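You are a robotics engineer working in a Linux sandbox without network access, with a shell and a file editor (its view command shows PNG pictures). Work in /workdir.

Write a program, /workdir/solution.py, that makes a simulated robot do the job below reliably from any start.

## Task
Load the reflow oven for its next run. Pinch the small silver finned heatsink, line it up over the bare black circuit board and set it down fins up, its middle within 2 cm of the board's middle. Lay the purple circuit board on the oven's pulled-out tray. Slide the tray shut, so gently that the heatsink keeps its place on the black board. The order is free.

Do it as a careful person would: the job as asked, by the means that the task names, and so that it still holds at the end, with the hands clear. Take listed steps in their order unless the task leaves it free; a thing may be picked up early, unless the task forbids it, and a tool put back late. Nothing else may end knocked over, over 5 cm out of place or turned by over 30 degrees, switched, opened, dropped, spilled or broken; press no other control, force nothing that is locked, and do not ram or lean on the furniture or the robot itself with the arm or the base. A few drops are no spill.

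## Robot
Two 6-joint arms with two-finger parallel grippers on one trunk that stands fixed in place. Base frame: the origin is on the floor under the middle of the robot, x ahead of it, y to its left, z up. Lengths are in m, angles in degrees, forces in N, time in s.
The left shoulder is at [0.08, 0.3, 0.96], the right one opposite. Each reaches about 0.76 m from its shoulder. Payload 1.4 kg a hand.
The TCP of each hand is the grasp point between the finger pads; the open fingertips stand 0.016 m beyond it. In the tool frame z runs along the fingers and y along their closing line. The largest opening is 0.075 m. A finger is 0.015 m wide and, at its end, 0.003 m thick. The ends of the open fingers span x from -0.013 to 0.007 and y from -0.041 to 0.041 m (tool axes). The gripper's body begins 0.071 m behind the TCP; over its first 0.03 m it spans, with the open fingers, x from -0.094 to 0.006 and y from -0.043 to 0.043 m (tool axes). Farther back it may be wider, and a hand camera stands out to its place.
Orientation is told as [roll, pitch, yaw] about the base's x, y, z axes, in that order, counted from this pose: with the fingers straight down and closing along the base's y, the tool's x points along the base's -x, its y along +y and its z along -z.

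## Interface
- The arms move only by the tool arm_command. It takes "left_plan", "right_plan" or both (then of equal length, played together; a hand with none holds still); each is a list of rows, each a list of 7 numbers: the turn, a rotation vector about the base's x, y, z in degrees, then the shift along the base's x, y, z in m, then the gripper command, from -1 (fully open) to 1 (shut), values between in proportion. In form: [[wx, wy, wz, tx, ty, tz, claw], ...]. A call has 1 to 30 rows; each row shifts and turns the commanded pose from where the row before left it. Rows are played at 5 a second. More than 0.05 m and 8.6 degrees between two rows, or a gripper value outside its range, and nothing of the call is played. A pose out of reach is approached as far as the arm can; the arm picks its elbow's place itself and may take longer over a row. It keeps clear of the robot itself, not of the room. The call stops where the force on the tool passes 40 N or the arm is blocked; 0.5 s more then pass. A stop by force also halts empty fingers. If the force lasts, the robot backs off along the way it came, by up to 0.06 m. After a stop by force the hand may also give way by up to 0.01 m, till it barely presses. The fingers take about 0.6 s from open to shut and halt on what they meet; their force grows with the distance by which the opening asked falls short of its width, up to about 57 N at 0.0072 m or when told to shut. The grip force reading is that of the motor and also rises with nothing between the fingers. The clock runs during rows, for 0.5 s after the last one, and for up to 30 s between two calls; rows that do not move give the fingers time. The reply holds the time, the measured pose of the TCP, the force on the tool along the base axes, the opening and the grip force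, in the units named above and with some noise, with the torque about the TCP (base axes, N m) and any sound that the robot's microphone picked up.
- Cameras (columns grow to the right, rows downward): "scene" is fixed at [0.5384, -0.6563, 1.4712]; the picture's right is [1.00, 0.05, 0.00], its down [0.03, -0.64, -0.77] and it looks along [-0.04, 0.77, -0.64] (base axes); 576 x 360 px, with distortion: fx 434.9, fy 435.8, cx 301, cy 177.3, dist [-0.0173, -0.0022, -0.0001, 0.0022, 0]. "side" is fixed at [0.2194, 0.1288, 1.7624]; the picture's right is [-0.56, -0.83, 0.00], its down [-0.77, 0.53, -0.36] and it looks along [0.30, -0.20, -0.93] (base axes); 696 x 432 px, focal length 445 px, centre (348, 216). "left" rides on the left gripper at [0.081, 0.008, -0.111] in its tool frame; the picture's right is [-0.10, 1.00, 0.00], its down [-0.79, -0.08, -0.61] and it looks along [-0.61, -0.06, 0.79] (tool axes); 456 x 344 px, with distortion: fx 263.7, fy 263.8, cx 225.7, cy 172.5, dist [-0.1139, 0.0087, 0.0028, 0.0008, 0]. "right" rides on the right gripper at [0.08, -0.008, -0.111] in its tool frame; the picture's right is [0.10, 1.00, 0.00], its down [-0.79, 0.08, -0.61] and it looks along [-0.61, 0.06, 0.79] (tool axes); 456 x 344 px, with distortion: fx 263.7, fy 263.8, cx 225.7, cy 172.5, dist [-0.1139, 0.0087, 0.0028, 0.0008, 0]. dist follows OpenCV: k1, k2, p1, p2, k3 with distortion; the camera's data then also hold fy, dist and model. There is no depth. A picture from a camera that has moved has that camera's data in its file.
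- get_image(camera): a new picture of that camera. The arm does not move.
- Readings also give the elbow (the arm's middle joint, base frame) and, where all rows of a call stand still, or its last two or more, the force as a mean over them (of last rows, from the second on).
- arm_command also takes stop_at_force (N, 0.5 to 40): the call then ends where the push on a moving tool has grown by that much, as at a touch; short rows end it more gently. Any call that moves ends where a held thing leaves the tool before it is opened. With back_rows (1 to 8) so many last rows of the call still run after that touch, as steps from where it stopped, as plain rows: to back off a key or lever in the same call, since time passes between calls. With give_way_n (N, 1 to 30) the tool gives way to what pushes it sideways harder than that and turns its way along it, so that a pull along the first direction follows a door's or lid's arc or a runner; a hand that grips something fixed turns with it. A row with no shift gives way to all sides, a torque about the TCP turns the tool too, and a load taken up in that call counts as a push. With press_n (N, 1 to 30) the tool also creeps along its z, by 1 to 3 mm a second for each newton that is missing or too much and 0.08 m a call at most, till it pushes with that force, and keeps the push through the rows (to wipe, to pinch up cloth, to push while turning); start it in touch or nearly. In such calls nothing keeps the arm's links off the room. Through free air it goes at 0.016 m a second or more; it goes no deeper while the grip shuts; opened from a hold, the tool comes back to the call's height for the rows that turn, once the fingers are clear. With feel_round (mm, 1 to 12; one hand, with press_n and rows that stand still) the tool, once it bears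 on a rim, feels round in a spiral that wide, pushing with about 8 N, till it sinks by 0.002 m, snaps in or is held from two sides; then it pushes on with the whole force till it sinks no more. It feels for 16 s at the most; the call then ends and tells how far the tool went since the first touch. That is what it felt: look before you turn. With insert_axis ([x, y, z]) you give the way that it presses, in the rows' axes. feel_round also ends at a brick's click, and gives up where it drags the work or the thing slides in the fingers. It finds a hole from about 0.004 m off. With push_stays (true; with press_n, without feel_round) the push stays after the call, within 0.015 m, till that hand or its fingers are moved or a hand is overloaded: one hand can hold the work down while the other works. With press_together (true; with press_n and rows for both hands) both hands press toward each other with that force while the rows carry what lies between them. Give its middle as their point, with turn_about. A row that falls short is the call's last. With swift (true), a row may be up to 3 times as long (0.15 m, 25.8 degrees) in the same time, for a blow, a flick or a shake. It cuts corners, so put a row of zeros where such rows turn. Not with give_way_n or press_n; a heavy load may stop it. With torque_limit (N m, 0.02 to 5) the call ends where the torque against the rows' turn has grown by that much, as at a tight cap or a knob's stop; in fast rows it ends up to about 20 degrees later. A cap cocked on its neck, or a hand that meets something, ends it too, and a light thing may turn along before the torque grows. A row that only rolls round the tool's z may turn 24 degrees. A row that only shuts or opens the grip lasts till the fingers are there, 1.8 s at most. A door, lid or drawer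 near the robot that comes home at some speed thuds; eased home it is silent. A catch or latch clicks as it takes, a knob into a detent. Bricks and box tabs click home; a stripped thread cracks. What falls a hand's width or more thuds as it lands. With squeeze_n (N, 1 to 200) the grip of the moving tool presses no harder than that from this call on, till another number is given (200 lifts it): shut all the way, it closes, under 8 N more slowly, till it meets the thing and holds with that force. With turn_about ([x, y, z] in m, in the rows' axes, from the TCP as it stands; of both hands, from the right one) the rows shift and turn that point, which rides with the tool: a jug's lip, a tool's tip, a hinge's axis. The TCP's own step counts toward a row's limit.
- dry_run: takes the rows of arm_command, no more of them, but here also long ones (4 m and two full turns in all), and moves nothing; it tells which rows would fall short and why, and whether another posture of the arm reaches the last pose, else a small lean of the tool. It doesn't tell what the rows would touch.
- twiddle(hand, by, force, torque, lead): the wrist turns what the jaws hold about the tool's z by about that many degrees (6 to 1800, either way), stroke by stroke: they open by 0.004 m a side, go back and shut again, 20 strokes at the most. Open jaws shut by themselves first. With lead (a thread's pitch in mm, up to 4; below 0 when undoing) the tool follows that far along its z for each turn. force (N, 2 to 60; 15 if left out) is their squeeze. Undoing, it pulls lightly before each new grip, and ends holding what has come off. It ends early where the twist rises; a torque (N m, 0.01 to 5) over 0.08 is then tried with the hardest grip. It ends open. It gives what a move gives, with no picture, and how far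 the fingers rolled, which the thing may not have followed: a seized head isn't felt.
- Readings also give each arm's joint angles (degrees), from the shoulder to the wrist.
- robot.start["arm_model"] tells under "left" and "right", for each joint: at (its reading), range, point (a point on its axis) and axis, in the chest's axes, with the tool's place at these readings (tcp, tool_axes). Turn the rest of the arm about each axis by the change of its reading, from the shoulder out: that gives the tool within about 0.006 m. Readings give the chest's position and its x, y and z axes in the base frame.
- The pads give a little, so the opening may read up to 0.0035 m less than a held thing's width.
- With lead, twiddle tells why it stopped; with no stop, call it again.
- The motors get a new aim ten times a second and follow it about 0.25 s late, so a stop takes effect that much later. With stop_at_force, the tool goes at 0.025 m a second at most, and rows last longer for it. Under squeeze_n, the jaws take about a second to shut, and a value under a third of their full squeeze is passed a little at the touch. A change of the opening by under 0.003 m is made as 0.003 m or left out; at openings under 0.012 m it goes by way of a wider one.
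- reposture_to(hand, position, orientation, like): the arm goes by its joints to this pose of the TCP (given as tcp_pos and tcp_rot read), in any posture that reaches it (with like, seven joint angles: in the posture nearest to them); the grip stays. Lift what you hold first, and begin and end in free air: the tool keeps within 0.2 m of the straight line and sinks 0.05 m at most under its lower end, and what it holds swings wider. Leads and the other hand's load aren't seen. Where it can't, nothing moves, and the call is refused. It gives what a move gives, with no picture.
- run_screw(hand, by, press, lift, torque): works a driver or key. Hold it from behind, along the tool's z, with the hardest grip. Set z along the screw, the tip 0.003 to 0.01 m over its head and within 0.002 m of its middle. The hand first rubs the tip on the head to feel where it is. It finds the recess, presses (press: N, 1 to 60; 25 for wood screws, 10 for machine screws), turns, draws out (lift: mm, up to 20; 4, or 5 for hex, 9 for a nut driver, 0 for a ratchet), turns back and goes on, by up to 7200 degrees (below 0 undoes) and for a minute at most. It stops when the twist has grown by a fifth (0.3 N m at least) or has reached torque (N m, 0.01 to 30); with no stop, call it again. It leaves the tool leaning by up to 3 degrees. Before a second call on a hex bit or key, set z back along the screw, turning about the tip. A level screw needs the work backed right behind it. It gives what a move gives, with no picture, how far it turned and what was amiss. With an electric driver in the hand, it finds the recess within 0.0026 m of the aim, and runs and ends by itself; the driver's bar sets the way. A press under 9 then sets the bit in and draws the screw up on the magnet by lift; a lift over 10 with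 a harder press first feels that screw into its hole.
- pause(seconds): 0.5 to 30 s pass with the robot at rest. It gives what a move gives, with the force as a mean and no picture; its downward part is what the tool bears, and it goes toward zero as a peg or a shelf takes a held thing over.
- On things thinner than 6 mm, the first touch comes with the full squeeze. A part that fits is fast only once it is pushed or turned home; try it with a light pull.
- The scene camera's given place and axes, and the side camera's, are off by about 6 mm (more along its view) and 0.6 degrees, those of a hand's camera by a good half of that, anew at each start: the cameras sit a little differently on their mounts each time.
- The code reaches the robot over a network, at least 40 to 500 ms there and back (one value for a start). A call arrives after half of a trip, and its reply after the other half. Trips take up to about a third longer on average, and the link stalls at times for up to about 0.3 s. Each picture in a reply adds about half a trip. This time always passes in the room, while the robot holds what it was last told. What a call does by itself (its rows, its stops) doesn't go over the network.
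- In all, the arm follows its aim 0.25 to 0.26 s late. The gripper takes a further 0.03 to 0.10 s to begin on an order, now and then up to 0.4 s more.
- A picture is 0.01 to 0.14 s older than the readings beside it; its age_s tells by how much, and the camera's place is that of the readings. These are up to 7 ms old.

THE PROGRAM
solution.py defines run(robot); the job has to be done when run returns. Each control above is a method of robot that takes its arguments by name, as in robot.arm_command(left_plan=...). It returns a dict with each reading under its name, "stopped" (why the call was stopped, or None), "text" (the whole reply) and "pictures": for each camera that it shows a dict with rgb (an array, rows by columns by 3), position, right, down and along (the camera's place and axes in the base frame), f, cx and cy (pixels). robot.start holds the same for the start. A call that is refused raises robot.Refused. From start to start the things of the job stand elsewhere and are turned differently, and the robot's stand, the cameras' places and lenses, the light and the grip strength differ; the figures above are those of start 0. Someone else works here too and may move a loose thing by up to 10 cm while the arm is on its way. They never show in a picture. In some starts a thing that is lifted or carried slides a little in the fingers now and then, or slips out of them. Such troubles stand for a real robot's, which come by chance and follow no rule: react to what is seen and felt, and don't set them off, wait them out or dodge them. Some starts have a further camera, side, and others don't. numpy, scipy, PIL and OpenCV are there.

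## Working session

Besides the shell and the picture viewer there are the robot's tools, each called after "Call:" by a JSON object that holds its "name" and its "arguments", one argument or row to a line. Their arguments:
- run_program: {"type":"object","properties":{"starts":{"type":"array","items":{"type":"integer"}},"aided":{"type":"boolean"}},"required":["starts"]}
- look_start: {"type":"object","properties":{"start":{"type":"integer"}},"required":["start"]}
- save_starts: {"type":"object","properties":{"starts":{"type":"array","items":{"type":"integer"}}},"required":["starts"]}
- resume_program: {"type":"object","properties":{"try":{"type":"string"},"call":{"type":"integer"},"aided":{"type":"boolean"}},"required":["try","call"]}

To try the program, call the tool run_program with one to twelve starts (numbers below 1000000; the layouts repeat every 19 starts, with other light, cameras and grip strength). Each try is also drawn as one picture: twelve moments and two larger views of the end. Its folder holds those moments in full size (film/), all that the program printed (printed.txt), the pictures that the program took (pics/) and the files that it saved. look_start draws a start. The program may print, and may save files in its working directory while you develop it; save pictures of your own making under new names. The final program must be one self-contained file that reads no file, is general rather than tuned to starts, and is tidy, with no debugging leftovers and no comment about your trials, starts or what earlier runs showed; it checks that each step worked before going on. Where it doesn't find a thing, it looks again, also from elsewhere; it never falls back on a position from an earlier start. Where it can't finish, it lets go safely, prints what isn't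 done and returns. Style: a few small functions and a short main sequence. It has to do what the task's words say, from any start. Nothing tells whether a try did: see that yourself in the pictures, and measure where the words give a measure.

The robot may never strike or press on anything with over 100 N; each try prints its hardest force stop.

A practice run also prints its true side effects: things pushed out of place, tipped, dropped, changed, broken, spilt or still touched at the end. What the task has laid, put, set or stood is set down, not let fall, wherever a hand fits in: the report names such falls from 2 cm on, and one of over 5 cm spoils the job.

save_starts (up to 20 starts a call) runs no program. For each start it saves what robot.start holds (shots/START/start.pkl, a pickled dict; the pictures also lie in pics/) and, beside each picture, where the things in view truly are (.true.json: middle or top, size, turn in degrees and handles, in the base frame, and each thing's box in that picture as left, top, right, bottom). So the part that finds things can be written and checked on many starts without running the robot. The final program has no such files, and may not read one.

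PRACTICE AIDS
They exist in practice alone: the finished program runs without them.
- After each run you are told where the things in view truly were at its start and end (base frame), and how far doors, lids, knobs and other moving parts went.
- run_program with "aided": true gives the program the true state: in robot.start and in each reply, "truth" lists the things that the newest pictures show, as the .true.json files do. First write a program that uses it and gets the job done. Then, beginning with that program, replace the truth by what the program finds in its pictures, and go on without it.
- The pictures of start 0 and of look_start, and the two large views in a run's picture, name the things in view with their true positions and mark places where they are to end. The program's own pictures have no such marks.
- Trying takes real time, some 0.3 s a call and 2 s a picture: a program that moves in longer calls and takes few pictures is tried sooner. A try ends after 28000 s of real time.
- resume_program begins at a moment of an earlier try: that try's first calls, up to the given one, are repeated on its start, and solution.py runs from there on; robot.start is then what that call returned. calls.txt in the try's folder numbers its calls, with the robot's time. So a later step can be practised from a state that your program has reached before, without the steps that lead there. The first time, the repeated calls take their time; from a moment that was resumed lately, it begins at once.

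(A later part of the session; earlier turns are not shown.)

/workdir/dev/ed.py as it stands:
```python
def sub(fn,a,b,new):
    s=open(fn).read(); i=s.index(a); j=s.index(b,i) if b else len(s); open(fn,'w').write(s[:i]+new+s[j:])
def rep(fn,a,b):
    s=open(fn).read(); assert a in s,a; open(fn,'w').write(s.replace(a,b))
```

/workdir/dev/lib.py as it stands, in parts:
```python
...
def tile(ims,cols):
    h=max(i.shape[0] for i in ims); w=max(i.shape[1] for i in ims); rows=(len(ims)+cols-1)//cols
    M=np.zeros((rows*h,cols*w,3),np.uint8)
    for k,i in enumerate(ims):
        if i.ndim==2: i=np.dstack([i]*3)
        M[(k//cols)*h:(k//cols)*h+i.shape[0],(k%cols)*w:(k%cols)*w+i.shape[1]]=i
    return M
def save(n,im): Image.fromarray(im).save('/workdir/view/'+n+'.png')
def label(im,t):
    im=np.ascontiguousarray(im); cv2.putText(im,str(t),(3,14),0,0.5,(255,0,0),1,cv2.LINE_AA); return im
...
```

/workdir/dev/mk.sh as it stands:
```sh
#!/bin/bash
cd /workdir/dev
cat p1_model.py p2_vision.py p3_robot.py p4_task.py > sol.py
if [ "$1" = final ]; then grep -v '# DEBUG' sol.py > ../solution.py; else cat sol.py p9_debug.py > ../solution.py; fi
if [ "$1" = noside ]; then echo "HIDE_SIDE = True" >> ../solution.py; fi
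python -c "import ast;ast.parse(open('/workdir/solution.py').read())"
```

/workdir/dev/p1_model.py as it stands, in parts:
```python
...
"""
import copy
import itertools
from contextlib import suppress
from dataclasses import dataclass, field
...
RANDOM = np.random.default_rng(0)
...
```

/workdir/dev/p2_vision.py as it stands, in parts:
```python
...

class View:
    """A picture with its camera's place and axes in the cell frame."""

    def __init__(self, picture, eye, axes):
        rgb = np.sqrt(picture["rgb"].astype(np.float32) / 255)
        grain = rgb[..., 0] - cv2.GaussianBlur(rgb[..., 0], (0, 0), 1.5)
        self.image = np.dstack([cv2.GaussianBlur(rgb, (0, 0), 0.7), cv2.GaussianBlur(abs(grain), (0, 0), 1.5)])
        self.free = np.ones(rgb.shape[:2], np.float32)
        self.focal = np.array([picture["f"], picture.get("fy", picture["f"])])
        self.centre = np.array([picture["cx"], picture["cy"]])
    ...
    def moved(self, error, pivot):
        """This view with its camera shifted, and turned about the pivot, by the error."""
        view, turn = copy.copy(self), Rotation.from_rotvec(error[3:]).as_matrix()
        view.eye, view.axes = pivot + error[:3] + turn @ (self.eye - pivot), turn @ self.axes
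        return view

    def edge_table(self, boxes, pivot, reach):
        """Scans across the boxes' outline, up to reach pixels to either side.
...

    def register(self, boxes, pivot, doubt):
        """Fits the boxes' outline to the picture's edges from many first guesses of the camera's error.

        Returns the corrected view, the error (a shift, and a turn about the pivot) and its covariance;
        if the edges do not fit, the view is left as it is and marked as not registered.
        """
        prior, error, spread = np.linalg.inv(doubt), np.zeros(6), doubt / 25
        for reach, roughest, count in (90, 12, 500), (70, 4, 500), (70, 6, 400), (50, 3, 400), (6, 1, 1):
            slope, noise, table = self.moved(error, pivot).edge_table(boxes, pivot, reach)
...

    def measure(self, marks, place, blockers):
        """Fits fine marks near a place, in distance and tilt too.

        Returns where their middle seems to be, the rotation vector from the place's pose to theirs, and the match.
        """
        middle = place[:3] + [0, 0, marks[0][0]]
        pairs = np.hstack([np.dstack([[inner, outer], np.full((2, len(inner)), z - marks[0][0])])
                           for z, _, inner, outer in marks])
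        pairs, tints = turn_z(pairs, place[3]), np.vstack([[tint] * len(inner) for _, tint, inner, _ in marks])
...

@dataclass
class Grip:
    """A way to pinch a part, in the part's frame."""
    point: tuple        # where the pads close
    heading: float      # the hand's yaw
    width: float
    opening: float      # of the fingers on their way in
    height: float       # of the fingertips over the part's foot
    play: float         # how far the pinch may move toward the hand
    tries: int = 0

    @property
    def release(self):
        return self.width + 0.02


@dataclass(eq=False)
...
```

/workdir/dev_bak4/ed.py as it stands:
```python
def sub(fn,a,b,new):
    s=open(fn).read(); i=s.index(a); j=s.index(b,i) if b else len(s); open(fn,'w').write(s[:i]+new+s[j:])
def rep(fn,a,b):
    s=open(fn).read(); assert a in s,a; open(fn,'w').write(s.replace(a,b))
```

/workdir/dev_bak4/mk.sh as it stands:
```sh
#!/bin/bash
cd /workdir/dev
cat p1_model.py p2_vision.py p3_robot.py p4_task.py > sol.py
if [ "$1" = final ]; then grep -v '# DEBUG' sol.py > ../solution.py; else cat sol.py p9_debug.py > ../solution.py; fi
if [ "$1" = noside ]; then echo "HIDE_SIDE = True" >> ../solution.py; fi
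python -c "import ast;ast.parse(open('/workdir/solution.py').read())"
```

View /workdir/view/a.png

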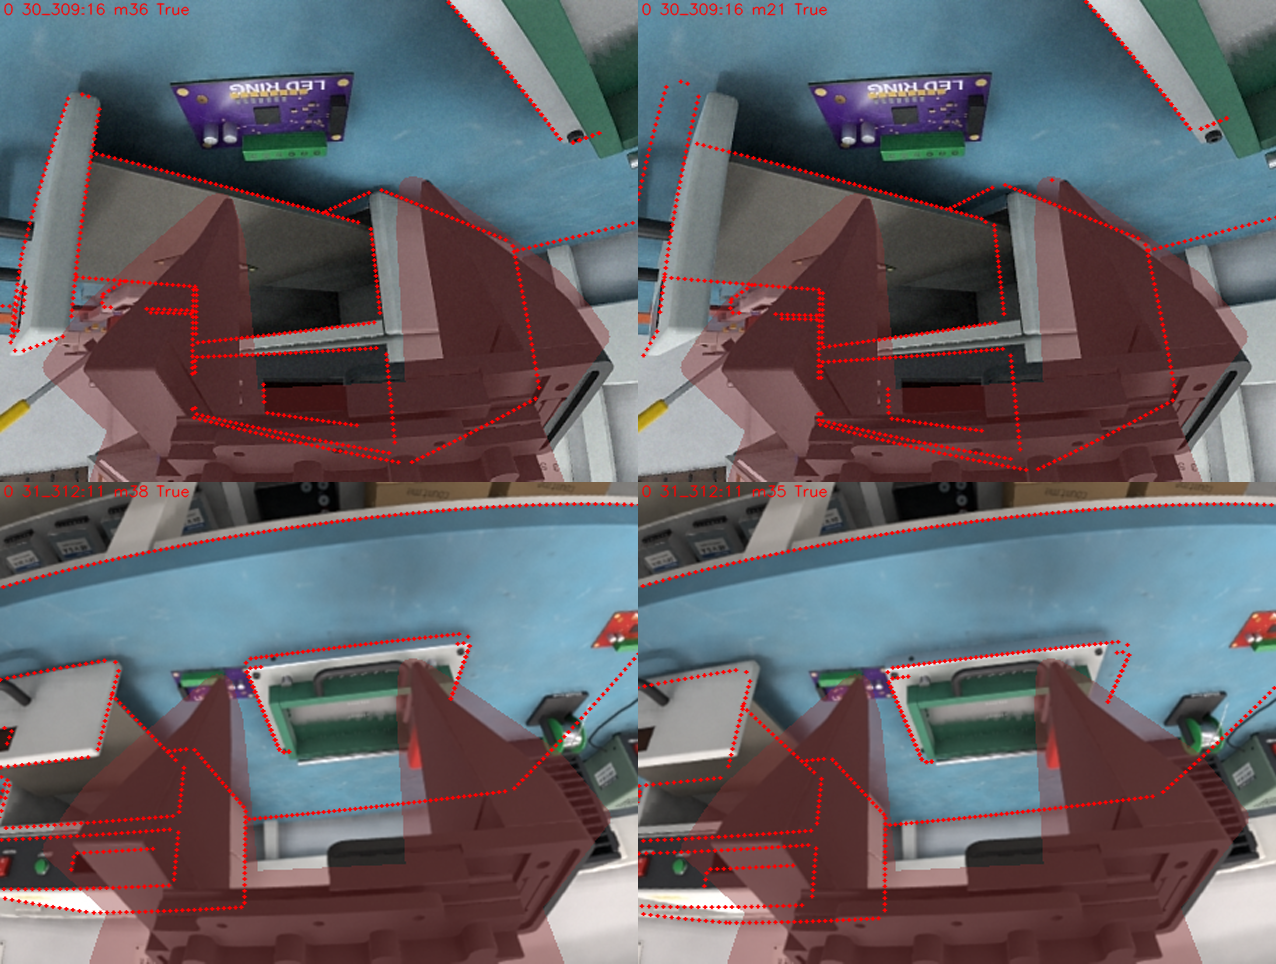

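```bash
cd /workdir/dev && python - <<'E'
from ed import *
sub('p2_vision.py','    def register(self, boxes','    def measure(self, marks','''    def settle(self, boxes, pivot, prior, tries, reach, scales):
        """Draws guesses of the camera's error, all near the first, to the edges; returns distinct fits, best first."""
        first = tries[0]
        slope, noise, table = self.moved(first, pivot).edge_table(boxes, pivot, reach)
        for scale in scales:
            across = (tries - first) @ slope.T
            steps = (2 * (across + reach) + 0.5).clip(0, 4 * reach).astype(int)
            edge, clarity, visible = table[:, range(len(slope)), steps]
            match = clarity / (1 + ((edge - across) / (scale * noise)) ** 2) ** 2
            surprise = 1 + (tries @ prior * tries).sum(1, keepdims=True) / 12
            merit = 0.3 * (match - 0.2 * visible).sum(1) - 6 * np.log(surprise[:, 0])
            weight = 0.3 * match / (scale * noise ** 2)
            certainty = (weight[:, None] * slope.T) @ slope + prior / surprise[..., None]
            pull = (weight * (edge - across)) @ slope - tries @ prior / surprise
            tries = tries + np.linalg.solve(certainty, pull[..., None])[..., 0]
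        fits = []
        while len(fits) < 5 and np.isfinite(merit.max()):
            k = merit.argmax()
            good = match[k].sum() > max(10, 0.25 * visible[k].sum())
            fits.append(Fit(merit[k], tries[k], np.linalg.inv(certainty[k]), good))
            merit[np.linalg.norm(tries[:, :3] - tries[k, :3], axis=1) < 0.006] = -np.inf
        return fits

    def register(self, boxes, pivot, doubt):
        """Fits the boxes' outline to the picture's edges from many first guesses of the camera's error.

        Returns the corrected view, the error (a shift, and a turn about the pivot) and its covariance;
        if the edges do not fit, the view is left as it is and marked as not registered.
        """
        settle = functools.partial(self.settle, boxes, pivot, np.linalg.inv(doubt))
        slides = np.kron(np.eye(6)[:3], np.linspace(-0.04, 0.04, 21)[:, None])      # along the boxes' edges
        best = Fit(-np.inf, np.zeros(6), doubt, False)
        for daring, scales in (3, (12, 8, 5, 3, 2, 2)), (15, (5, 4, 3, 2, 2)):
            rough = settle(np.vstack([best.guesses(daring, 400), best.error + slides]), 70, scales)
            fine = [settle(fit.guesses(3, 40), 12, (3, 2, 1.5, 1, 1))[0] for fit in rough]
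            best = max([best, *fine], key=lambda fit: fit.merit)
        best = settle(best.error[None], 6, (1, 1))[0]
        self.fit = int(best.merit), 0, best.error @ np.linalg.inv(doubt) @ best.error  # DEBUG
        self.registered = best.good
        return (self.moved(best.error, pivot), best.error, best.doubt) if best.good else (self, np.zeros(6), doubt)

''')
rep('p2_vision.py','''class View:
''','''@dataclass
class Fit:
    """An estimate of a camera's error, with its covariance."""
    merit: float
    error: np.ndarray
    doubt: np.ndarray
    good: bool

    def guesses(self, daring, count):
        """The error, and others that stray from it by up to so many times its doubt."""
        strays = RANDOM.multivariate_normal(np.zeros(6), self.doubt, count)
        return self.error + daring * np.linspace(0, 1, count)[:, None] ** 0.5 * strays


class View:
''')
rep('p1_model.py','import copy\n','import copy\nimport functools\n')
E
./mk.sh; python reg3.py v4
```

```text
cpu 0.7934832860291667
base 71 of 240 
v1 41 of 240 
v2 37 of 240 
v3 40 of 240 
v4 50 of 240 28_200:11x3/14mm/34<37 28_200:18x1/11mm/15<16 28_202:21x5/12mm/25<27 28_204:8x1/10mm/35<39 28_206:17x1/11mm/18<20 28_209:9x2/9mm/32<34 29_211:11x1/8mm/36<39 29_212:22x3/24mm/8<12 29_214:9x2/17mm/33<34 29_215:174x1/5mm/40<41 29_217:12x2/9mm/37<38 30_300:11x5/9mm/36<38 30_305:114x5/6mm/16<19 30_306:11x3/14mm/36<39 30_309:9x2/9mm/37<39 31_312:11x1/9mm/36<38 31_318:9x4/14mm/35<38 31_318:20x2/6mm/16<18 31_319:17x1/5mm/31<33 31_319:22x1/5mm/15<17 31_320:85x1/11mm/16<18 36_404:17x3/26mm/16<31
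```

```bash
cd /workdir/dev && python - <<'E'
from ed import *
rep('p2_vision.py','(3, (12, 8, 5, 3, 2, 2)), (15, (5, 4, 3, 2, 2)):','(3, (12, 8, 5, 3, 2, 2)), (20, (8, 5, 3, 2, 2)), (12, (4, 3, 2, 1.5, 1.5)):')
rep('p2_vision.py','fit.guesses(3, 40), 12, (3, 2, 1.5, 1, 1)','fit.guesses(4, 80), 16, (3, 2, 1.5, 1, 1, 1)')
E
./mk.sh; python reg3.py v5
```

```text
cpu 1.1904549792916668
base 72 of 240 
v1 43 of 240 
v2 39 of 240 
v3 43 of 240 
v4 50 of 240 
v5 43 of 240 28_200:11x1/14mm/33<37 28_202:21x5/12mm/25<27 28_206:17x1/11mm/18<20 28_209:9x2/12mm/32<34 29_214:9x1/17mm/33<34 29_215:174x1/5mm/40<41 29_217:12x4/9mm/36<38 30_300:11x3/19mm/36<39 30_300:190x1/10mm/38<45 30_305:114x2/6mm/16<19 30_306:18x2/24mm/11<12 30_309:9x5/9mm/36<39 31_316:17x4/8mm/28<29 31_318:9x1/14mm/36<38 31_318:20x1/5mm/16<18 31_319:17x1/5mm/32<33 31_319:22x2/5mm/15<17 31_320:85x5/11mm/16<18 36_404:17x1/26mm/16<31
```

```bash
cd /workdir/dev && time python reg.py b 029 030 031 036 2>&1 | cut -c1-100
```

```text
9206 99 heat q1.00 dep40 d22 [-5. -4.  4.] [ 4.  0. -6.] [1. 0. 1.] 19 0 [1. 1. 1.] 
9206 180 purp q0.84 dep44 d24 [-1.  3.  7.] [-3.  4. -5.] [ 0. -0.  0.] 45 0 [0. 1. 1.] 
9212 22 purp q0.76 dep25 d17 [ 2. -1.  6.] [ 2.  6. -1.] [0. 0. 1.] 18 0 [1. 0. 1.] 
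9212 83 blac q1.00 dep36 d10 [-4. -2.  4.] [ 4.  3. -2.] [0. 0. 1.] 15 0 [2. 1. 0.] 
9214 137 blac q0.95 dep30 d25 [ 1. -7.  4.] [ 6.  2. -4.] [-0. -0. -0.] 37 0 [0. 1. 0.] 
9214 137 purp q0.69 dep31 d25 [ -2. -10.   5.] [  3.  -1. -11.] [ 1. -2. -1.] 37 0 [0. 1. 0.] 
9217 24 purp q0.76 dep44 d18 [ 4. -9.  6.] [-3. 10.  3.] [ 1.  0. -1.] 24 0 [1. 1. 1.] 
9217 156 purp q0.89 dep40 d22 [-4. 11.  8.] [ -6.  -0. -13.] [-2. -0. -1.] 37 0 [0. 1. 0.] 
0300 17 purp q0.87 dep37 d23 [ 6. -3. -2.] [6. 1. 5.] [-2. -1. -2.] 29 0 [1. 1. 1.] 
0303 445 purp q0.78 dep43 d22 [-4.  6.  8.] [-5.  3. -9.] [1. 0. 1.] 48 0 [0. 1. 0.] 
0306 18 purp q0.89 dep41 d20 [  6.  -1. -13.] [ 5. -8. 11.] [-1. -1. -1.] 11 0 [1. 1. 2.] 
0306 23 purp q0.97 dep46 d20 [-4. -5. -7.] [-3. -8.  2.] [-0.  0. -0.] 19 0 [1. 1. 1.] 
0308 70 blac q0.99 dep32 d23 [-4.  2.  6.] [-4.  4. -6.] [0. 1. 0.] 41 0 [1. 1. 1.] 
0310 24 purp q0.73 dep33 d17 [ 6. -2.  1.] [1. 4. 5.] [-1.  1. -1.] 26 0 [1. 1. 1.] 
1303 178 purp q0.76 dep44 d23 [-4.  2.  9.] [-1.  4. -9.] [-0.  0. -0.] 52 0 [0. 1. 1.] 
1312 146 purp q0.82 dep43 d22 [-4.  8. 10.] [ -4.   2. -12.] [ 2.  1. -0.] 49 0 [0. 1. 0.] 
1313 100 heat q1.00 dep39 d22 [ 3. -5. -0.] [ 5. -0. -0.] [1. 1. 0.] 21 0 [1. 2. 1.] 
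1314 18 purp q0.97 dep41 d23 [-2.  0.  9.] [ 0.  6. -7.] [-0.  2. -0.] 20 0 [1. 1. 1.] 
1315 188 heat q0.99 dep29 d24 [-7. -4.  7.] [ -3.   3. -10.] [-0.  0. -0.] 24 0 [1. 1. 1.] 
1316 17 purp q0.85 dep44 d21 [-2. -2. -8.] [ 1. -7.  4.] [-1.  0.  0.] 28 0 [1. 0. 1.] 
1316 20 purp q0.96 dep38 d20 [-1. -1. -9.] [ 1. -8.  4.] [-1. -0.  1.] 29 0 [1. 0. 1.] 
1316 117 blac q0.93 dep28 d22 [-2.  0.  6.] [-1.  4. -4.] [-0.  2.  0.] 20 0 [0. 1. 1.] 
1316 120 blac q0.92 dep24 d21 [-2.  0.  6.] [-1.  5. -4.] [-0.  2. -0.] 20 0 [1. 1. 1.] 
1317 33 purp q0.66 dep24 d22 [-6. -1.  3.] [ 5.  2. -3.] [-2.  0. -1.] 25 0 [1. 0. 0.] 
1318 15 purp q0.83 dep35 d21 [ 9. -4. -3.] [5. 2. 9.] [ 2. -2.  1.] 31 0 [1. 1. 1.] 
1318 20 purp q0.69 dep28 d15 [13. -2. -1.] [ 4.  4. 11.] [ 1. -1. -0.] 16 0 [3. 2. 1.] 
1320 95 heat q1.00 dep39 d22 [-4. -4.  3.] [ 4.  0. -4.] [0. 0. 0.] 20 0 [1. 2. 1.] 
1320 141 blac q0.85 dep13 d20 [-4. -4.  0.] [-5. -1. -4.] [ 0. -1. -1.] 21 0 [2. 2. 1.] 
1320 178 purp q0.79 dep40 d25 [0. 2. 6.] [-2.  5. -3.] [ 1. -1.  1.] 42 0 [0. 1. 1.] 
6404 119 purp q0.85 dep38 d22 [ 11.  -3. -13.] [-1. -3. 17.] [ 1. -0. -1.] 19 0 [1. 0. 1.] 
6404 317 purp q0.79 dep30 d25 [-3. -2.  7.] [-2.  4. -7.] [-1.  1. -1.] 25 0 [1. 1. 1.] 
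heatsink 96 mean [-0.3  1.4 -1.   0.1 -0.1 -0. ] sd [1.5 1.3 2.7 0.5 0.6 0.5] pct [ 2.9  5.4 10.5] l
black board 26 mean [-0.2  2.6 -2.8  0.  -0.  -0.1] sd [2.1 0.9 1.9 0.3 0.9 0.5] pct [4.9 6.4 8. ] l
purple board 113 mean [-0.1  1.4 -1.7 -0.  -0.1 -0.1] sd [1.8 2.4 4.4 0.9 0.9 0.7] pct [ 3.7  9.  17
real	7m27.829s
user	13m47.387s
sys	0m18.422s
```

```bash
cd /workdir/dev && cat > ver.py <<'E'
"""tiles the last close picture of the loaded tray of each try, and measures it with the board as the only ruler"""
import lib, sys, glob, os, json, cv2, numpy as np
ims=[]
for d in sorted(p for a in sys.argv[1:] for p in glob.glob(f'/workdir/runs/{a}_*')):
    P=sorted(glob.glob(d+'/pics/*.png')); fixed=[i for i,p in enumerate(P) if 'scene' in p]
    i=fixed[-2]+1
    while 'side' in P[i]: i+=1
    im=cv2.imread(P[i])[...,::-1]; ims.append(lib.label(np.ascontiguousarray(im[:230,48:408]),d.split('start')[1]+' '+os.path.basename(P[i])))
lib.save('a',lib.tile(ims,4))
E
python ver.py 035
```

```text
(no output)
```

View /workdir/view/a.png

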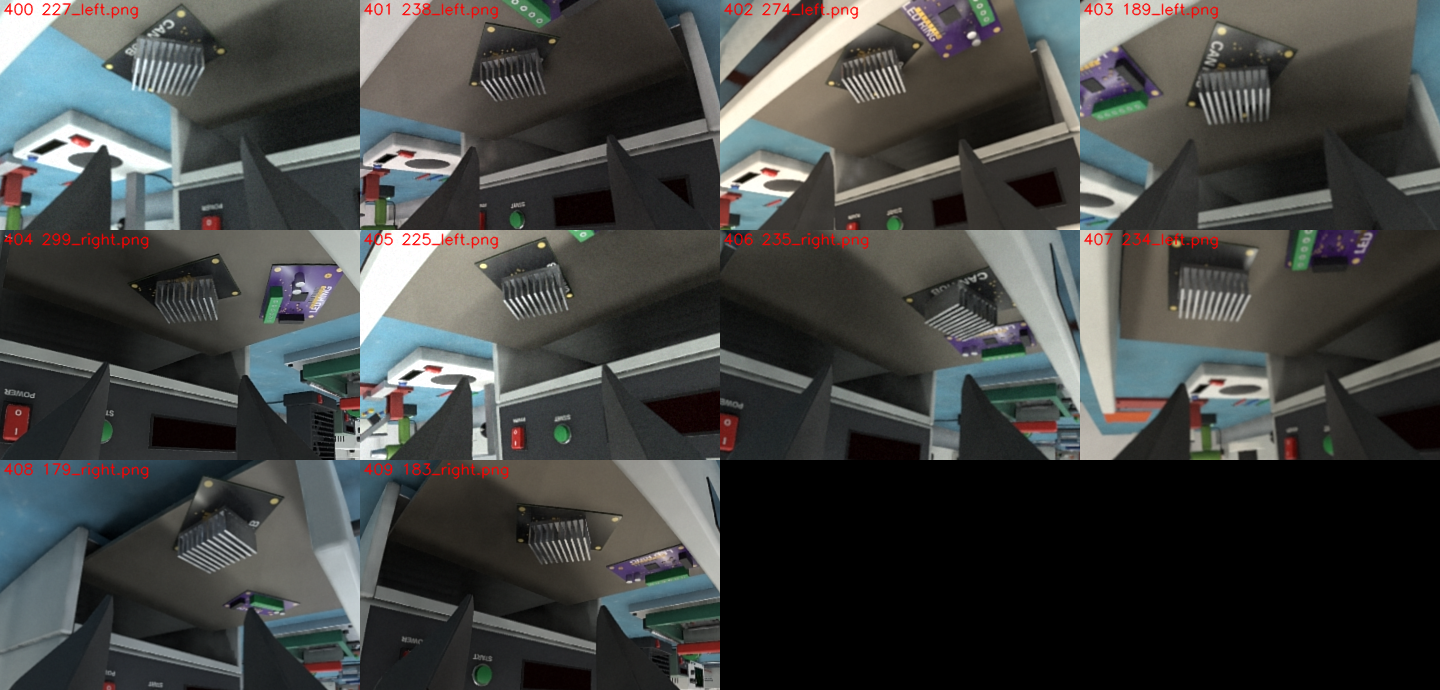

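Call:
{"name": "run_program", "arguments": {
  "starts": [404,423,410,411,412,413,414,415,416,418],
  "aided": true
}}

```text
start 404: the program ran to its end; ended at 550 s after 330 calls; force stops 0; side effects: none; picture: runs/037_start404/film.png
truly, at the start (base frame, m): heatsink middle [0.594, -0.4, 0.861], turned -85.0 degrees; bare bus board middle [0.633, -0.056, 0.887], turned 158.0 degrees; lighting board middle [0.568, 0.14, 0.857], turned -139.0 degrees; reflow oven tray top [0.59, -0.05, 0.886], turned -90.0 degrees; reflow oven drawer middle [0.545, -0.05, 0.899], slid to 0.2 (shut 0.0, open 0.2); stencil printer lid middle [0.603, 0.37, 0.884], turned to -0.0 degrees (shut 0.0, open 100.0); stencil squeegee middle [0.619, 0.44, 0.913], slid to 0.0 (shut 0.0, open 0.14); crimper lever middle [0.553, -0.7, 1.033], turned to -38.0 degrees (shut -38.0, open 2.0); inspection microscope save button middle [0.655, -0.49, 0.883], slid to -0.0 (shut 0.0, open 0.003); inspection microscope  switch middle [0.665, -0.362, 0.885], turned to -7.0 degrees (shut -7.0, open 7.0); encoder board middle [0.53, 0.71, 0.857], turned -90.0 degrees
truly, at the end (base frame, m): reflow oven drawer middle [0.745, -0.05, 0.899], slid to 0.0 (shut 0.0, open 0.2); stencil printer lid middle [0.603, 0.37, 0.884], turned to -0.0 degrees (shut 0.0, open 100.0); stencil squeegee middle [0.619, 0.44, 0.913], slid to 0.0 (shut 0.0, open 0.14); inspection microscope  switch middle [0.665, -0.362, 0.885], turned to -7.0 degrees (shut -7.0, open 7.0); inspection microscope save button middle [0.655, -0.49, 0.883], slid to -0.0 (shut 0.0, open 0.003); reflow oven power switch middle [0.684, -0.17, 1.022], turned to -7.0 degrees (shut -7.0, open 7.0)
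truly, parts that move: reflow oven drawer slides from 0 (shut) to 200 (open) mm: 200 at the start, -0 to 200 on the way, 0 at the end; stencil printer lid turns from 0 (shut) to 100 (open) degrees: -0 at the start, -0 to -0 on the way, -0 at the end; stencil squeegee slides from 0 (shut) to 140 (open) mm: 0 at the start, 0 to 0 on the way, 0 at the end; crimper lever turns from -38 (shut) to 2 (open) degrees: -38 at the start, -38 to -38 on the way, -38 at the end; inspection microscope save button slides from 0 (shut) to 3 (open) mm: -0 at the start, -0 to -0 on the way, -0 at the end; inspection microscope  switch turns from -7 (shut) to 7 (open) degrees: -7 at the start, -7 to -7 on the way, -7 at the end; reflow oven power switch turns from -7 (shut) to 7 (open) degrees: -7 at the start, -7 to -7 on the way, -7 at the end; reflow oven start button slides from 0 (shut) to 3 (open) mm: -0 at the start, -0 to -0 on the way, -0 at the end
Looking again: the purple board is not where it seemed to be.
Done: the tray is loaded and shut.
calls 331 cpu 85

start 423: the program ran to its end; ended at 343 s after 235 calls; force stops 0; side effects: none; picture: runs/037_start423/film.png
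truly, at the start (base frame, m): heatsink middle [0.594, -0.4, 0.861], turned -85.0 degrees; bare bus board middle [0.633, -0.056, 0.887], turned 158.0 degrees; lighting board middle [0.568, 0.14, 0.857], turned -139.0 degrees; reflow oven tray top [0.59, -0.05, 0.886], turned -90.0 degrees; reflow oven drawer middle [0.545, -0.05, 0.899], slid to 0.2 (shut 0.0, open 0.2); stencil printer lid middle [0.603, 0.37, 0.884], turned to -0.0 degrees (shut 0.0, open 100.0); stencil squeegee middle [0.619, 0.44, 0.913], slid to 0.0 (shut 0.0, open 0.14); crimper lever middle [0.553, -0.7, 1.033], turned to -38.0 degrees (shut -38.0, open 2.0); inspection microscope save button middle [0.655, -0.49, 0.883], slid to -0.0 (shut 0.0, open 0.003); inspection microscope  switch middle [0.665, -0.362, 0.885], turned to -7.0 degrees (shut -7.0, open 7.0)
truly, at the end (base frame, m): reflow oven drawer middle [0.745, -0.05, 0.899], slid to 0.0 (shut 0.0, open 0.2); stencil printer lid middle [0.603, 0.37, 0.884], turned to -0.0 degrees (shut 0.0, open 100.0); stencil squeegee middle [0.619, 0.44, 0.913], slid to 0.0 (shut 0.0, open 0.14); inspection microscope  switch middle [0.665, -0.362, 0.885], turned to -7.0 degrees (shut -7.0, open 7.0); reflow oven power switch middle [0.684, -0.17, 1.022], turned to -7.0 degrees (shut -7.0, open 7.0); inspection microscope save button middle [0.655, -0.49, 0.883], slid to -0.0 (shut 0.0, open 0.003)
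truly, parts that move: reflow oven drawer slides from 0 (shut) to 200 (open) mm: 200 at the start, -0 to 200 on the way, 0 at the end; stencil printer lid turns from 0 (shut) to 100 (open) degrees: -0 at the start, -0 to -0 on the way, -0 at the end; stencil squeegee slides from 0 (shut) to 140 (open) mm: 0 at the start, 0 to 0 on the way, 0 at the end; crimper lever turns from -38 (shut) to 2 (open) degrees: -38 at the start, -38 to -38 on the way, -38 at the end; inspection microscope save button slides from 0 (shut) to 3 (open) mm: -0 at the start, -0 to -0 on the way, -0 at the end; inspection microscope  switch turns from -7 (shut) to 7 (open) degrees: -7 at the start, -7 to -7 on the way, -7 at the end; reflow oven power switch turns from -7 (shut) to 7 (open) degrees: -7 at the start, -7 to -7 on the way, -7 at the end; reflow oven start button slides from 0 (shut) to 3 (open) mm: -0 at the start, -0 to -0 on the way, -0 at the end
Done: the tray is loaded and shut.
calls 236 cpu 46

start 410: the program ran to its end; ended at 350 s after 207 calls; force stops 0; side effects: none; picture: runs/037_start410/film.png
truly, at the start (base frame, m): heatsink middle [0.549, -0.414, 0.861], turned 106.0 degrees; bare bus board middle [0.625, -0.15, 0.887], turned -168.0 degrees; lighting board middle [0.608, 0.201, 0.857], turned 154.0 degrees; reflow oven tray top [0.64, -0.05, 0.886], turned -90.0 degrees; reflow oven drawer middle [0.595, -0.05, 0.899], slid to 0.2 (shut 0.0, open 0.2); stencil printer lid middle [0.653, 0.37, 0.884], turned to -0.0 degrees (shut 0.0, open 100.0); stencil squeegee middle [0.669, 0.44, 0.913], slid to 0.0 (shut 0.0, open 0.14); crimper lever middle [0.603, -0.7, 1.033], turned to -38.0 degrees (shut -38.0, open 2.0)
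truly, at the end (base frame, m): reflow oven drawer middle [0.795, -0.05, 0.899], slid to 0.0 (shut 0.0, open 0.2); stencil printer lid middle [0.653, 0.37, 0.884], turned to -0.0 degrees (shut 0.0, open 100.0); stencil squeegee middle [0.669, 0.44, 0.913], slid to 0.0 (shut 0.0, open 0.14)
truly, parts that move: reflow oven drawer slides from 0 (shut) to 200 (open) mm: 200 at the start, -0 to 200 on the way, 0 at the end; stencil printer lid turns from 0 (shut) to 100 (open) degrees: -0 at the start, -0 to -0 on the way, -0 at the end; stencil squeegee slides from 0 (shut) to 140 (open) mm: 0 at the start, 0 to 0 on the way, 0 at the end; crimper lever turns from -38 (shut) to 2 (open) degrees: -38 at the start, -38 to -38 on the way, -38 at the end; inspection microscope  switch turns from -7 (shut) to 7 (open) degrees: -7 at the start, -7 to -7 on the way, -7 at the end; reflow oven start button slides from 0 (shut) to 3 (open) mm: -0 at the start, -0 to -0 on the way, -0 at the end; reflow oven power switch turns from -7 (shut) to 7 (open) degrees: -7 at the start, -7 to -7 on the way, -7 at the end; microscope head slides from 0 (shut) to 30 (open) mm: 0 at the start, 0 to 0 on the way, 0 at the end
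Done: the tray is loaded and shut.
calls 208 cpu 46

start 411: the program ran to its end; ended at 543 s after 334 calls; force stops 0; side effects: none; picture: runs/037_start411/film.png
truly, at the start (base frame, m): heatsink middle [0.458, -0.236, 0.861], turned -23.0 degrees; bare bus board middle [0.636, -0.014, 0.887], turned 101.0 degrees; lighting board middle [0.57, 0.345, 0.857], turned -48.0 degrees; reflow oven tray top [0.59, 0.1, 0.886], turned -90.0 degrees; reflow oven drawer middle [0.545, 0.1, 0.899], slid to 0.2 (shut 0.0, open 0.2); inspection microscope save button middle [0.655, -0.34, 0.883], slid to -0.0 (shut 0.0, open 0.003); inspection microscope  switch middle [0.665, -0.212, 0.885], turned to -7.0 degrees (shut -7.0, open 7.0); crimper lever middle [0.553, -0.55, 1.033], turned to -38.0 degrees (shut -38.0, open 2.0); stencil printer lid middle [0.603, 0.52, 0.884], turned to -0.0 degrees (shut 0.0, open 100.0); inspection microscope middle [0.75, -0.28, 1.015], turned -90.0 degrees; microscope head middle [0.762, -0.28, 1.072], slid to 0.0 (shut 0.0, open 0.03); reflow oven power switch middle [0.684, -0.02, 1.022], turned to -7.0 degrees (shut -7.0, open 7.0); stencil squeegee middle [0.619, 0.59, 0.913], slid to 0.0 (shut 0.0, open 0.14)
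truly, at the end (base frame, m): reflow oven drawer middle [0.745, 0.1, 0.899], slid to 0.0 (shut 0.0, open 0.2); crimper lever middle [0.553, -0.55, 1.033], turned to -38.0 degrees (shut -38.0, open 2.0); stencil printer lid middle [0.603, 0.52, 0.884], turned to -0.0 degrees (shut 0.0, open 100.0); inspection microscope save button middle [0.655, -0.34, 0.883], slid to -0.0 (shut 0.0, open 0.003)
truly, parts that move: reflow oven drawer slides from 0 (shut) to 200 (open) mm: 200 at the start, 0 to 200 on the way, 0 at the end; inspection microscope save button slides from 0 (shut) to 3 (open) mm: -0 at the start, -0 to -0 on the way, -0 at the end; inspection microscope  switch turns from -7 (shut) to 7 (open) degrees: -7 at the start, -7 to -7 on the way, -7 at the end; crimper lever turns from -38 (shut) to 2 (open) degrees: -38 at the start, -38 to -38 on the way, -38 at the end; stencil printer lid turns from 0 (shut) to 100 (open) degrees: -0 at the start, -0 to -0 on the way, -0 at the end; microscope head slides from 0 (shut) to 30 (open) mm: 0 at the start, 0 to 0 on the way, 0 at the end; reflow oven power switch turns from -7 (shut) to 7 (open) degrees: -7 at the start, -7 to -7 on the way, -7 at the end; stencil squeegee slides from 0 (shut) to 140 (open) mm: 0 at the start, 0 to 0 on the way, 0 at the end
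Looking again: the fingers did not get down beside the heatsink.
Not done: the tray is not shut.
calls 335 cpu 72

start 412: the program ran to its end; ended at 395 s after 253 calls; force stops 0; side effects: none; picture: runs/037_start412/film.png
truly, at the start (base frame, m): heatsink middle [0.513, -0.324, 0.861], turned -30.0 degrees; bare bus board middle [0.677, 0.024, 0.887], turned -117.0 degrees; lighting board middle [0.604, 0.242, 0.857], turned -59.0 degrees; reflow oven tray top [0.64, 0.05, 0.886], turned -90.0 degrees; reflow oven drawer middle [0.595, 0.05, 0.899], slid to 0.2 (shut 0.0, open 0.2); stencil printer lid middle [0.653, 0.47, 0.884], turned to -0.0 degrees (shut 0.0, open 100.0); crimper lever middle [0.603, -0.6, 1.033], turned to -38.0 degrees (shut -38.0, open 2.0); stencil squeegee middle [0.669, 0.54, 0.913], slid to 0.0 (shut 0.0, open 0.14); silicone mat middle [0.57, -0.88, 0.852], turned -90.0 degrees
truly, at the end (base frame, m): reflow oven drawer middle [0.795, 0.05, 0.899], slid to 0.0 (shut 0.0, open 0.2); crimper lever middle [0.603, -0.6, 1.033], turned to -38.0 degrees (shut -38.0, open 2.0)
truly, parts that move: reflow oven drawer slides from 0 (shut) to 200 (open) mm: 200 at the start, -0 to 200 on the way, 0 at the end; stencil printer lid turns from 0 (shut) to 100 (open) degrees: -0 at the start, -0 to -0 on the way, -0 at the end; crimper lever turns from -38 (shut) to 2 (open) degrees: -38 at the start, -38 to -38 on the way, -38 at the end; stencil squeegee slides from 0 (shut) to 140 (open) mm: 0 at the start, 0 to 0 on the way, 0 at the end; inspection microscope  switch turns from -7 (shut) to 7 (open) degrees: -7 at the start, -7 to -7 on the way, -7 at the end; reflow oven start button slides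 from 0 (shut) to 3 (open) mm: -0 at the start, -0 to -0 on the way, -0 at the end; reflow oven power switch turns from -7 (shut) to 7 (open) degrees: -7 at the start, -7 to -7 on the way, -7 at the end; microscope head slides from 0 (shut) to 30 (open) mm: 0 at the start, 0 to 0 on the way, 0 at the end
Looking again: the heatsink is not where it seemed to be.
Done: the tray is loaded and shut.
calls 254 cpu 59

start 413: the program ran to its end; ended at 362 s after 247 calls; force stops 0; side effects: none; picture: runs/037_start413/film.png
truly, at the start (base frame, m): heatsink middle [0.561, -0.361, 0.861], turned -53.0 degrees; bare bus board middle [0.604, -0.112, 0.887], turned 96.0 degrees; lighting board middle [0.479, 0.372, 0.857], turned -171.0 degrees; reflow oven tray top [0.64, 0.0, 0.886], turned -90.0 degrees; reflow oven drawer middle [0.595, 0.0, 0.899], slid to 0.2 (shut 0.0, open 0.2); stencil printer lid middle [0.653, 0.42, 0.884], turned to -0.0 degrees (shut 0.0, open 100.0); stencil squeegee middle [0.669, 0.49, 0.913], slid to 0.0 (shut 0.0, open 0.14); crimper lever middle [0.603, -0.65, 1.033], turned to -38.0 degrees (shut -38.0, open 2.0); inspection microscope save button middle [0.705, -0.44, 0.883], slid to -0.0 (shut 0.0, open 0.003)
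truly, at the end (base frame, m): reflow oven drawer middle [0.795, 0.0, 0.899], slid to 0.0 (shut 0.0, open 0.2); stencil printer lid middle [0.653, 0.42, 0.884], turned to -0.0 degrees (shut 0.0, open 100.0); stencil squeegee middle [0.669, 0.49, 0.913], slid to 0.0 (shut 0.0, open 0.14)
truly, parts that move: reflow oven drawer slides from 0 (shut) to 200 (open) mm: 200 at the start, -0 to 200 on the way, 0 at the end; stencil printer lid turns from 0 (shut) to 100 (open) degrees: -0 at the start, -0 to -0 on the way, -0 at the end; stencil squeegee slides from 0 (shut) to 140 (open) mm: 0 at the start, 0 to 0 on the way, 0 at the end; crimper lever turns from -38 (shut) to 2 (open) degrees: -38 at the start, -38 to -38 on the way, -38 at the end; inspection microscope save button slides from 0 (shut) to 3 (open) mm: -0 at the start, -0 to -0 on the way, -0 at the end; inspection microscope  switch turns from -7 (shut) to 7 (open) degrees: -7 at the start, -7 to -7 on the way, -7 at the end; reflow oven power switch turns from -7 (shut) to 7 (open) degrees: -7 at the start, -7 to -7 on the way, -7 at the end; microscope head slides from 0 (shut) to 30 (open) mm: 0 at the start, 0 to 0 on the way, 0 at the end
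Done: the tray is loaded and shut.
calls 248 cpu 52

start 414: the program ran to its end; ended at 375 s after 233 calls; force stops 0; side effects: none; picture: runs/037_start414/film.png
truly, at the start (base frame, m): heatsink middle [0.486, -0.289, 0.861], turned 70.0 degrees; bare bus board middle [0.622, 0.044, 0.887], turned -78.0 degrees; lighting board middle [0.424, 0.201, 0.857], turned 62.0 degrees; reflow oven tray top [0.59, 0.05, 0.886], turned -90.0 degrees; reflow oven drawer middle [0.545, 0.05, 0.899], slid to 0.2 (shut 0.0, open 0.2); stencil printer lid middle [0.603, 0.47, 0.884], turned to -0.0 degrees (shut 0.0, open 100.0); stencil squeegee middle [0.619, 0.54, 0.913], slid to 0.0 (shut 0.0, open 0.14); inspection microscope save button middle [0.655, -0.39, 0.883], slid to -0.0 (shut 0.0, open 0.003); reflow oven start button middle [0.686, 0.0, 1.022], slid to -0.0 (shut 0.0, open 0.003); inspection microscope  switch middle [0.665, -0.262, 0.885], turned to -7.0 degrees (shut -7.0, open 7.0)
truly, at the end (base frame, m): reflow oven drawer middle [0.745, 0.05, 0.899], slid to 0.0 (shut 0.0, open 0.2); stencil printer lid middle [0.603, 0.47, 0.884], turned to -0.0 degrees (shut 0.0, open 100.0); crimper lever middle [0.553, -0.6, 1.033], turned to -38.0 degrees (shut -38.0, open 2.0); inspection microscope save button middle [0.655, -0.39, 0.883], slid to -0.0 (shut 0.0, open 0.003); stencil squeegee middle [0.619, 0.54, 0.913], slid to 0.0 (shut 0.0, open 0.14); inspection microscope  switch middle [0.665, -0.262, 0.885], turned to -7.0 degrees (shut -7.0, open 7.0)
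truly, parts that move: reflow oven drawer slides from 0 (shut) to 200 (open) mm: 200 at the start, -0 to 200 on the way, 0 at the end; stencil printer lid turns from 0 (shut) to 100 (open) degrees: -0 at the start, -0 to -0 on the way, -0 at the end; stencil squeegee slides from 0 (shut) to 140 (open) mm: 0 at the start, 0 to 0 on the way, 0 at the end; inspection microscope save button slides from 0 (shut) to 3 (open) mm: -0 at the start, -0 to -0 on the way, -0 at the end; reflow oven start button slides from 0 (shut) to 3 (open) mm: -0 at the start, -0 to -0 on the way, -0 at the end; inspection microscope  switch turns from -7 (shut) to 7 (open) degrees: -7 at the start, -7 to -7 on the way, -7 at the end; crimper lever turns from -38 (shut) to 2 (open) degrees: -38 at the start, -38 to -38 on the way, -38 at the end; reflow oven power switch turns from -7 (shut) to 7 (open) degrees: -7 at the start, -7 to -7 on the way, -7 at the end
Done: the tray is loaded and shut.
calls 234 cpu 54

start 415: the program ran to its end; ended at 445 s after 294 calls; force stops 0; side effects: none; picture: runs/037_start415/film.png
truly, at the start (base frame, m): heatsink middle [0.461, -0.176, 0.861], turned 149.0 degrees; bare bus board middle [0.511, 0.115, 0.887], turned -132.0 degrees; lighting board middle [0.492, 0.362, 0.857], turned 135.0 degrees; reflow oven tray top [0.54, 0.15, 0.886], turned -90.0 degrees; reflow oven drawer middle [0.495, 0.15, 0.899], slid to 0.2 (shut 0.0, open 0.2); inspection microscope save button middle [0.605, -0.29, 0.883], slid to -0.0 (shut 0.0, open 0.003); inspection microscope  switch middle [0.615, -0.162, 0.885], turned to -7.0 degrees (shut -7.0, open 7.0); crimper lever middle [0.503, -0.5, 1.033], turned to -38.0 degrees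 (shut -38.0, open 2.0); inspection microscope middle [0.7, -0.23, 1.015], turned -90.0 degrees; stencil printer lid middle [0.553, 0.57, 0.884], turned to -0.0 degrees (shut 0.0, open 100.0); microscope head middle [0.712, -0.23, 1.072], slid to 0.0 (shut 0.0, open 0.03); reflow oven start button middle [0.636, 0.1, 1.022], slid to -0.0 (shut 0.0, open 0.003); microscope focus dial middle [0.8, -0.258, 0.99], turned to 0.1 degrees (shut 0.0, open 180.0); stencil squeegee middle [0.569, 0.64, 0.913], slid to 0.0 (shut 0.0, open 0.14); reflow oven power switch middle [0.634, 0.03, 1.022], turned to -7.0 degrees (shut -7.0, open 7.0)
truly, at the end (base frame, m): reflow oven drawer middle [0.695, 0.15, 0.899], slid to 0.0 (shut 0.0, open 0.2); crimper lever middle [0.503, -0.5, 1.033], turned to -38.0 degrees (shut -38.0, open 2.0); inspection microscope save button middle [0.605, -0.29, 0.883], slid to -0.0 (shut 0.0, open 0.003); stencil printer lid middle [0.553, 0.57, 0.884], turned to -0.0 degrees (shut 0.0, open 100.0); inspection microscope  switch middle [0.615, -0.162, 0.885], turned to -7.0 degrees (shut -7.0, open 7.0); reflow oven start button middle [0.636, 0.1, 1.022], slid to -0.0 (shut 0.0, open 0.003); stencil squeegee middle [0.569, 0.64, 0.913], slid to 0.0 (shut 0.0, open 0.14); microscope head middle [0.712, -0.23, 1.072], slid to 0.0 (shut 0.0, open 0.03)
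truly, parts that move: reflow oven drawer slides from 0 (shut) to 200 (open) mm: 200 at the start, -0 to 200 on the way, 0 at the end; inspection microscope save button slides from 0 (shut) to 3 (open) mm: -0 at the start, -0 to -0 on the way, -0 at the end; inspection microscope  switch turns from -7 (shut) to 7 (open) degrees: -7 at the start, -7 to -7 on the way, -7 at the end; crimper lever turns from -38 (shut) to 2 (open) degrees: -38 at the start, -38 to -38 on the way, -38 at the end; stencil printer lid turns from 0 (shut) to 100 (open) degrees: -0 at the start, -0 to -0 on the way, -0 at the end; microscope head slides from 0 (shut) to 30 (open) mm: 0 at the start, 0 to 0 on the way, 0 at the end; reflow oven start button slides from 0 (shut) to 3 (open) mm: -0 at the start, -0 to -0 on the way, -0 at the end; microscope focus dial turns from 0 (shut) to 180 (open) degrees: 0.1 at the start, 0.1 to 0.1 on the way, 0.1 at the end
Looking again: the right arm was stopped: stopped in row 4 (right hand): the held thing left the tool; the commanded pose is now the measured one.
While putting it back: the heatsink slipped out of the fingers.
Done: the tray is loaded and shut.
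calls 295 cpu 70

start 416: the program ran to its end; ended at 360 s after 235 calls; force stops 0; side effects: none; picture: runs/037_start416/film.png
truly, at the start (base frame, m): heatsink middle [0.37, -0.155, 0.861], turned -123.0 degrees; bare bus board middle [0.556, 0.098, 0.887], turned 11.0 degrees; lighting board middle [0.448, 0.368, 0.857], turned -113.0 degrees; reflow oven tray top [0.54, 0.15, 0.886], turned -90.0 degrees; reflow oven drawer middle [0.495, 0.15, 0.899], slid to 0.2 (shut 0.0, open 0.2); inspection microscope save button middle [0.605, -0.29, 0.883], slid to -0.0 (shut 0.0, open 0.003); inspection microscope  switch middle [0.615, -0.162, 0.885], turned to -7.0 degrees (shut -7.0, open 7.0); crimper lever middle [0.503, -0.5, 1.033], turned to -38.0 degrees (shut -38.0, open 2.0); inspection microscope middle [0.7, -0.23, 1.015], turned -90.0 degrees; stencil printer lid middle [0.553, 0.57, 0.884], turned to -0.0 degrees (shut 0.0, open 100.0); microscope head middle [0.712, -0.23, 1.072], slid to 0.0 (shut 0.0, open 0.03); reflow oven start button middle [0.636, 0.1, 1.022], slid to -0.0 (shut 0.0, open 0.003); reflow oven power switch middle [0.634, 0.03, 1.022], turned to -7.0 degrees (shut -7.0, open 7.0); stencil squeegee middle [0.569, 0.64, 0.913], slid to 0.0 (shut 0.0, open 0.14)
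truly, at the end (base frame, m): reflow oven drawer middle [0.695, 0.15, 0.899], slid to 0.0 (shut 0.0, open 0.2); crimper lever middle [0.503, -0.5, 1.033], turned to -38.0 degrees (shut -38.0, open 2.0); inspection microscope save button middle [0.605, -0.29, 0.883], slid to -0.0 (shut 0.0, open 0.003); stencil printer lid middle [0.553, 0.57, 0.884], turned to -0.0 degrees (shut 0.0, open 100.0); inspection microscope  switch middle [0.615, -0.162, 0.885], turned to -7.0 degrees (shut -7.0, open 7.0); reflow oven start button middle [0.636, 0.1, 1.022], slid to -0.0 (shut 0.0, open 0.003); stencil squeegee middle [0.569, 0.64, 0.913], slid to 0.0 (shut 0.0, open 0.14)
truly, parts that move: reflow oven drawer slides from 0 (shut) to 200 (open) mm: 200 at the start, -0 to 200 on the way, 0 at the end; inspection microscope save button slides from 0 (shut) to 3 (open) mm: -0 at the start, -0 to -0 on the way, -0 at the end; inspection microscope  switch turns from -7 (shut) to 7 (open) degrees: -7 at the start, -7 to -7 on the way, -7 at the end; crimper lever turns from -38 (shut) to 2 (open) degrees: -38 at the start, -38 to -38 on the way, -38 at the end; stencil printer lid turns from 0 (shut) to 100 (open) degrees: -0 at the start, -0 to -0 on the way, -0 at the end; microscope head slides from 0 (shut) to 30 (open) mm: 0 at the start, 0 to 0 on the way, 0 at the end; reflow oven start button slides from 0 (shut) to 3 (open) mm: -0 at the start, -0 to -0 on the way, -0 at the end; reflow oven power switch turns from -7 (shut) to 7 (open) degrees: -7 at the start, -7 to -7 on the way, -7 at the end
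Looking again: the purple board is not where it seemed to be.
Done: the tray is loaded and shut.
calls 236 cpu 60

start 418: the program ran to its end; ended at 543 s after 314 calls; force stops 0; side effects: none; picture: runs/037_start418/film.png
truly, at the start (base frame, m): heatsink middle [0.617, -0.248, 0.861], turned 110.0 degrees; bare bus board middle [0.683, -0.096, 0.887], turned 153.0 degrees; lighting board middle [0.479, 0.145, 0.857], turned -171.0 degrees; reflow oven tray top [0.64, -0.05, 0.886], turned -90.0 degrees; reflow oven drawer middle [0.595, -0.05, 0.899], slid to 0.2 (shut 0.0, open 0.2); stencil printer lid middle [0.653, 0.37, 0.884], turned to -0.0 degrees (shut 0.0, open 100.0); stencil squeegee middle [0.669, 0.44, 0.913], slid to 0.0 (shut 0.0, open 0.14); inspection microscope  switch middle [0.715, -0.362, 0.885], turned to -7.0 degrees (shut -7.0, open 7.0); inspection microscope save button middle [0.705, -0.49, 0.883], slid to -0.0 (shut 0.0, open 0.003); reflow oven power switch middle [0.734, -0.17, 1.022], turned to -7.0 degrees (shut -7.0, open 7.0); reflow oven start button middle [0.736, -0.1, 1.022], slid to -0.0 (shut 0.0, open 0.003); inspection microscope middle [0.8, -0.43, 1.015], turned -90.0 degrees
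truly, at the end (base frame, m): reflow oven drawer middle [0.795, -0.05, 0.899], slid to 0.0 (shut 0.0, open 0.2); stencil printer lid middle [0.653, 0.37, 0.884], turned to -0.0 degrees (shut 0.0, open 100.0); stencil squeegee middle [0.669, 0.44, 0.913], slid to 0.0 (shut 0.0, open 0.14)
truly, parts that move: reflow oven drawer slides from 0 (shut) to 200 (open) mm: 200 at the start, -0 to 200 on the way, 0 at the end; stencil printer lid turns from 0 (shut) to 100 (open) degrees: -0 at the start, -0 to -0 on the way, -0 at the end; stencil squeegee slides from 0 (shut) to 140 (open) mm: 0 at the start, 0 to 0 on the way, 0 at the end; inspection microscope  switch turns from -7 (shut) to 7 (open) degrees: -7 at the start, -7 to -7 on the way, -7 at the end; inspection microscope save button slides from 0 (shut) to 3 (open) mm: -0 at the start, -0 to -0 on the way, -0 at the end; reflow oven power switch turns from -7 (shut) to 7 (open) degrees: -7 at the start, -7 to -7 on the way, -7 at the end; reflow oven start button slides from 0 (shut) to 3 (open) mm: -0 at the start, -0 to -0 on the way, -0 at the end; crimper lever turns from -38 (shut) to 2 (open) degrees: -38 at the start, -38 to -38 on the way, -38 at the end
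Done: the tray is loaded and shut.
calls 315 cpu 67
```

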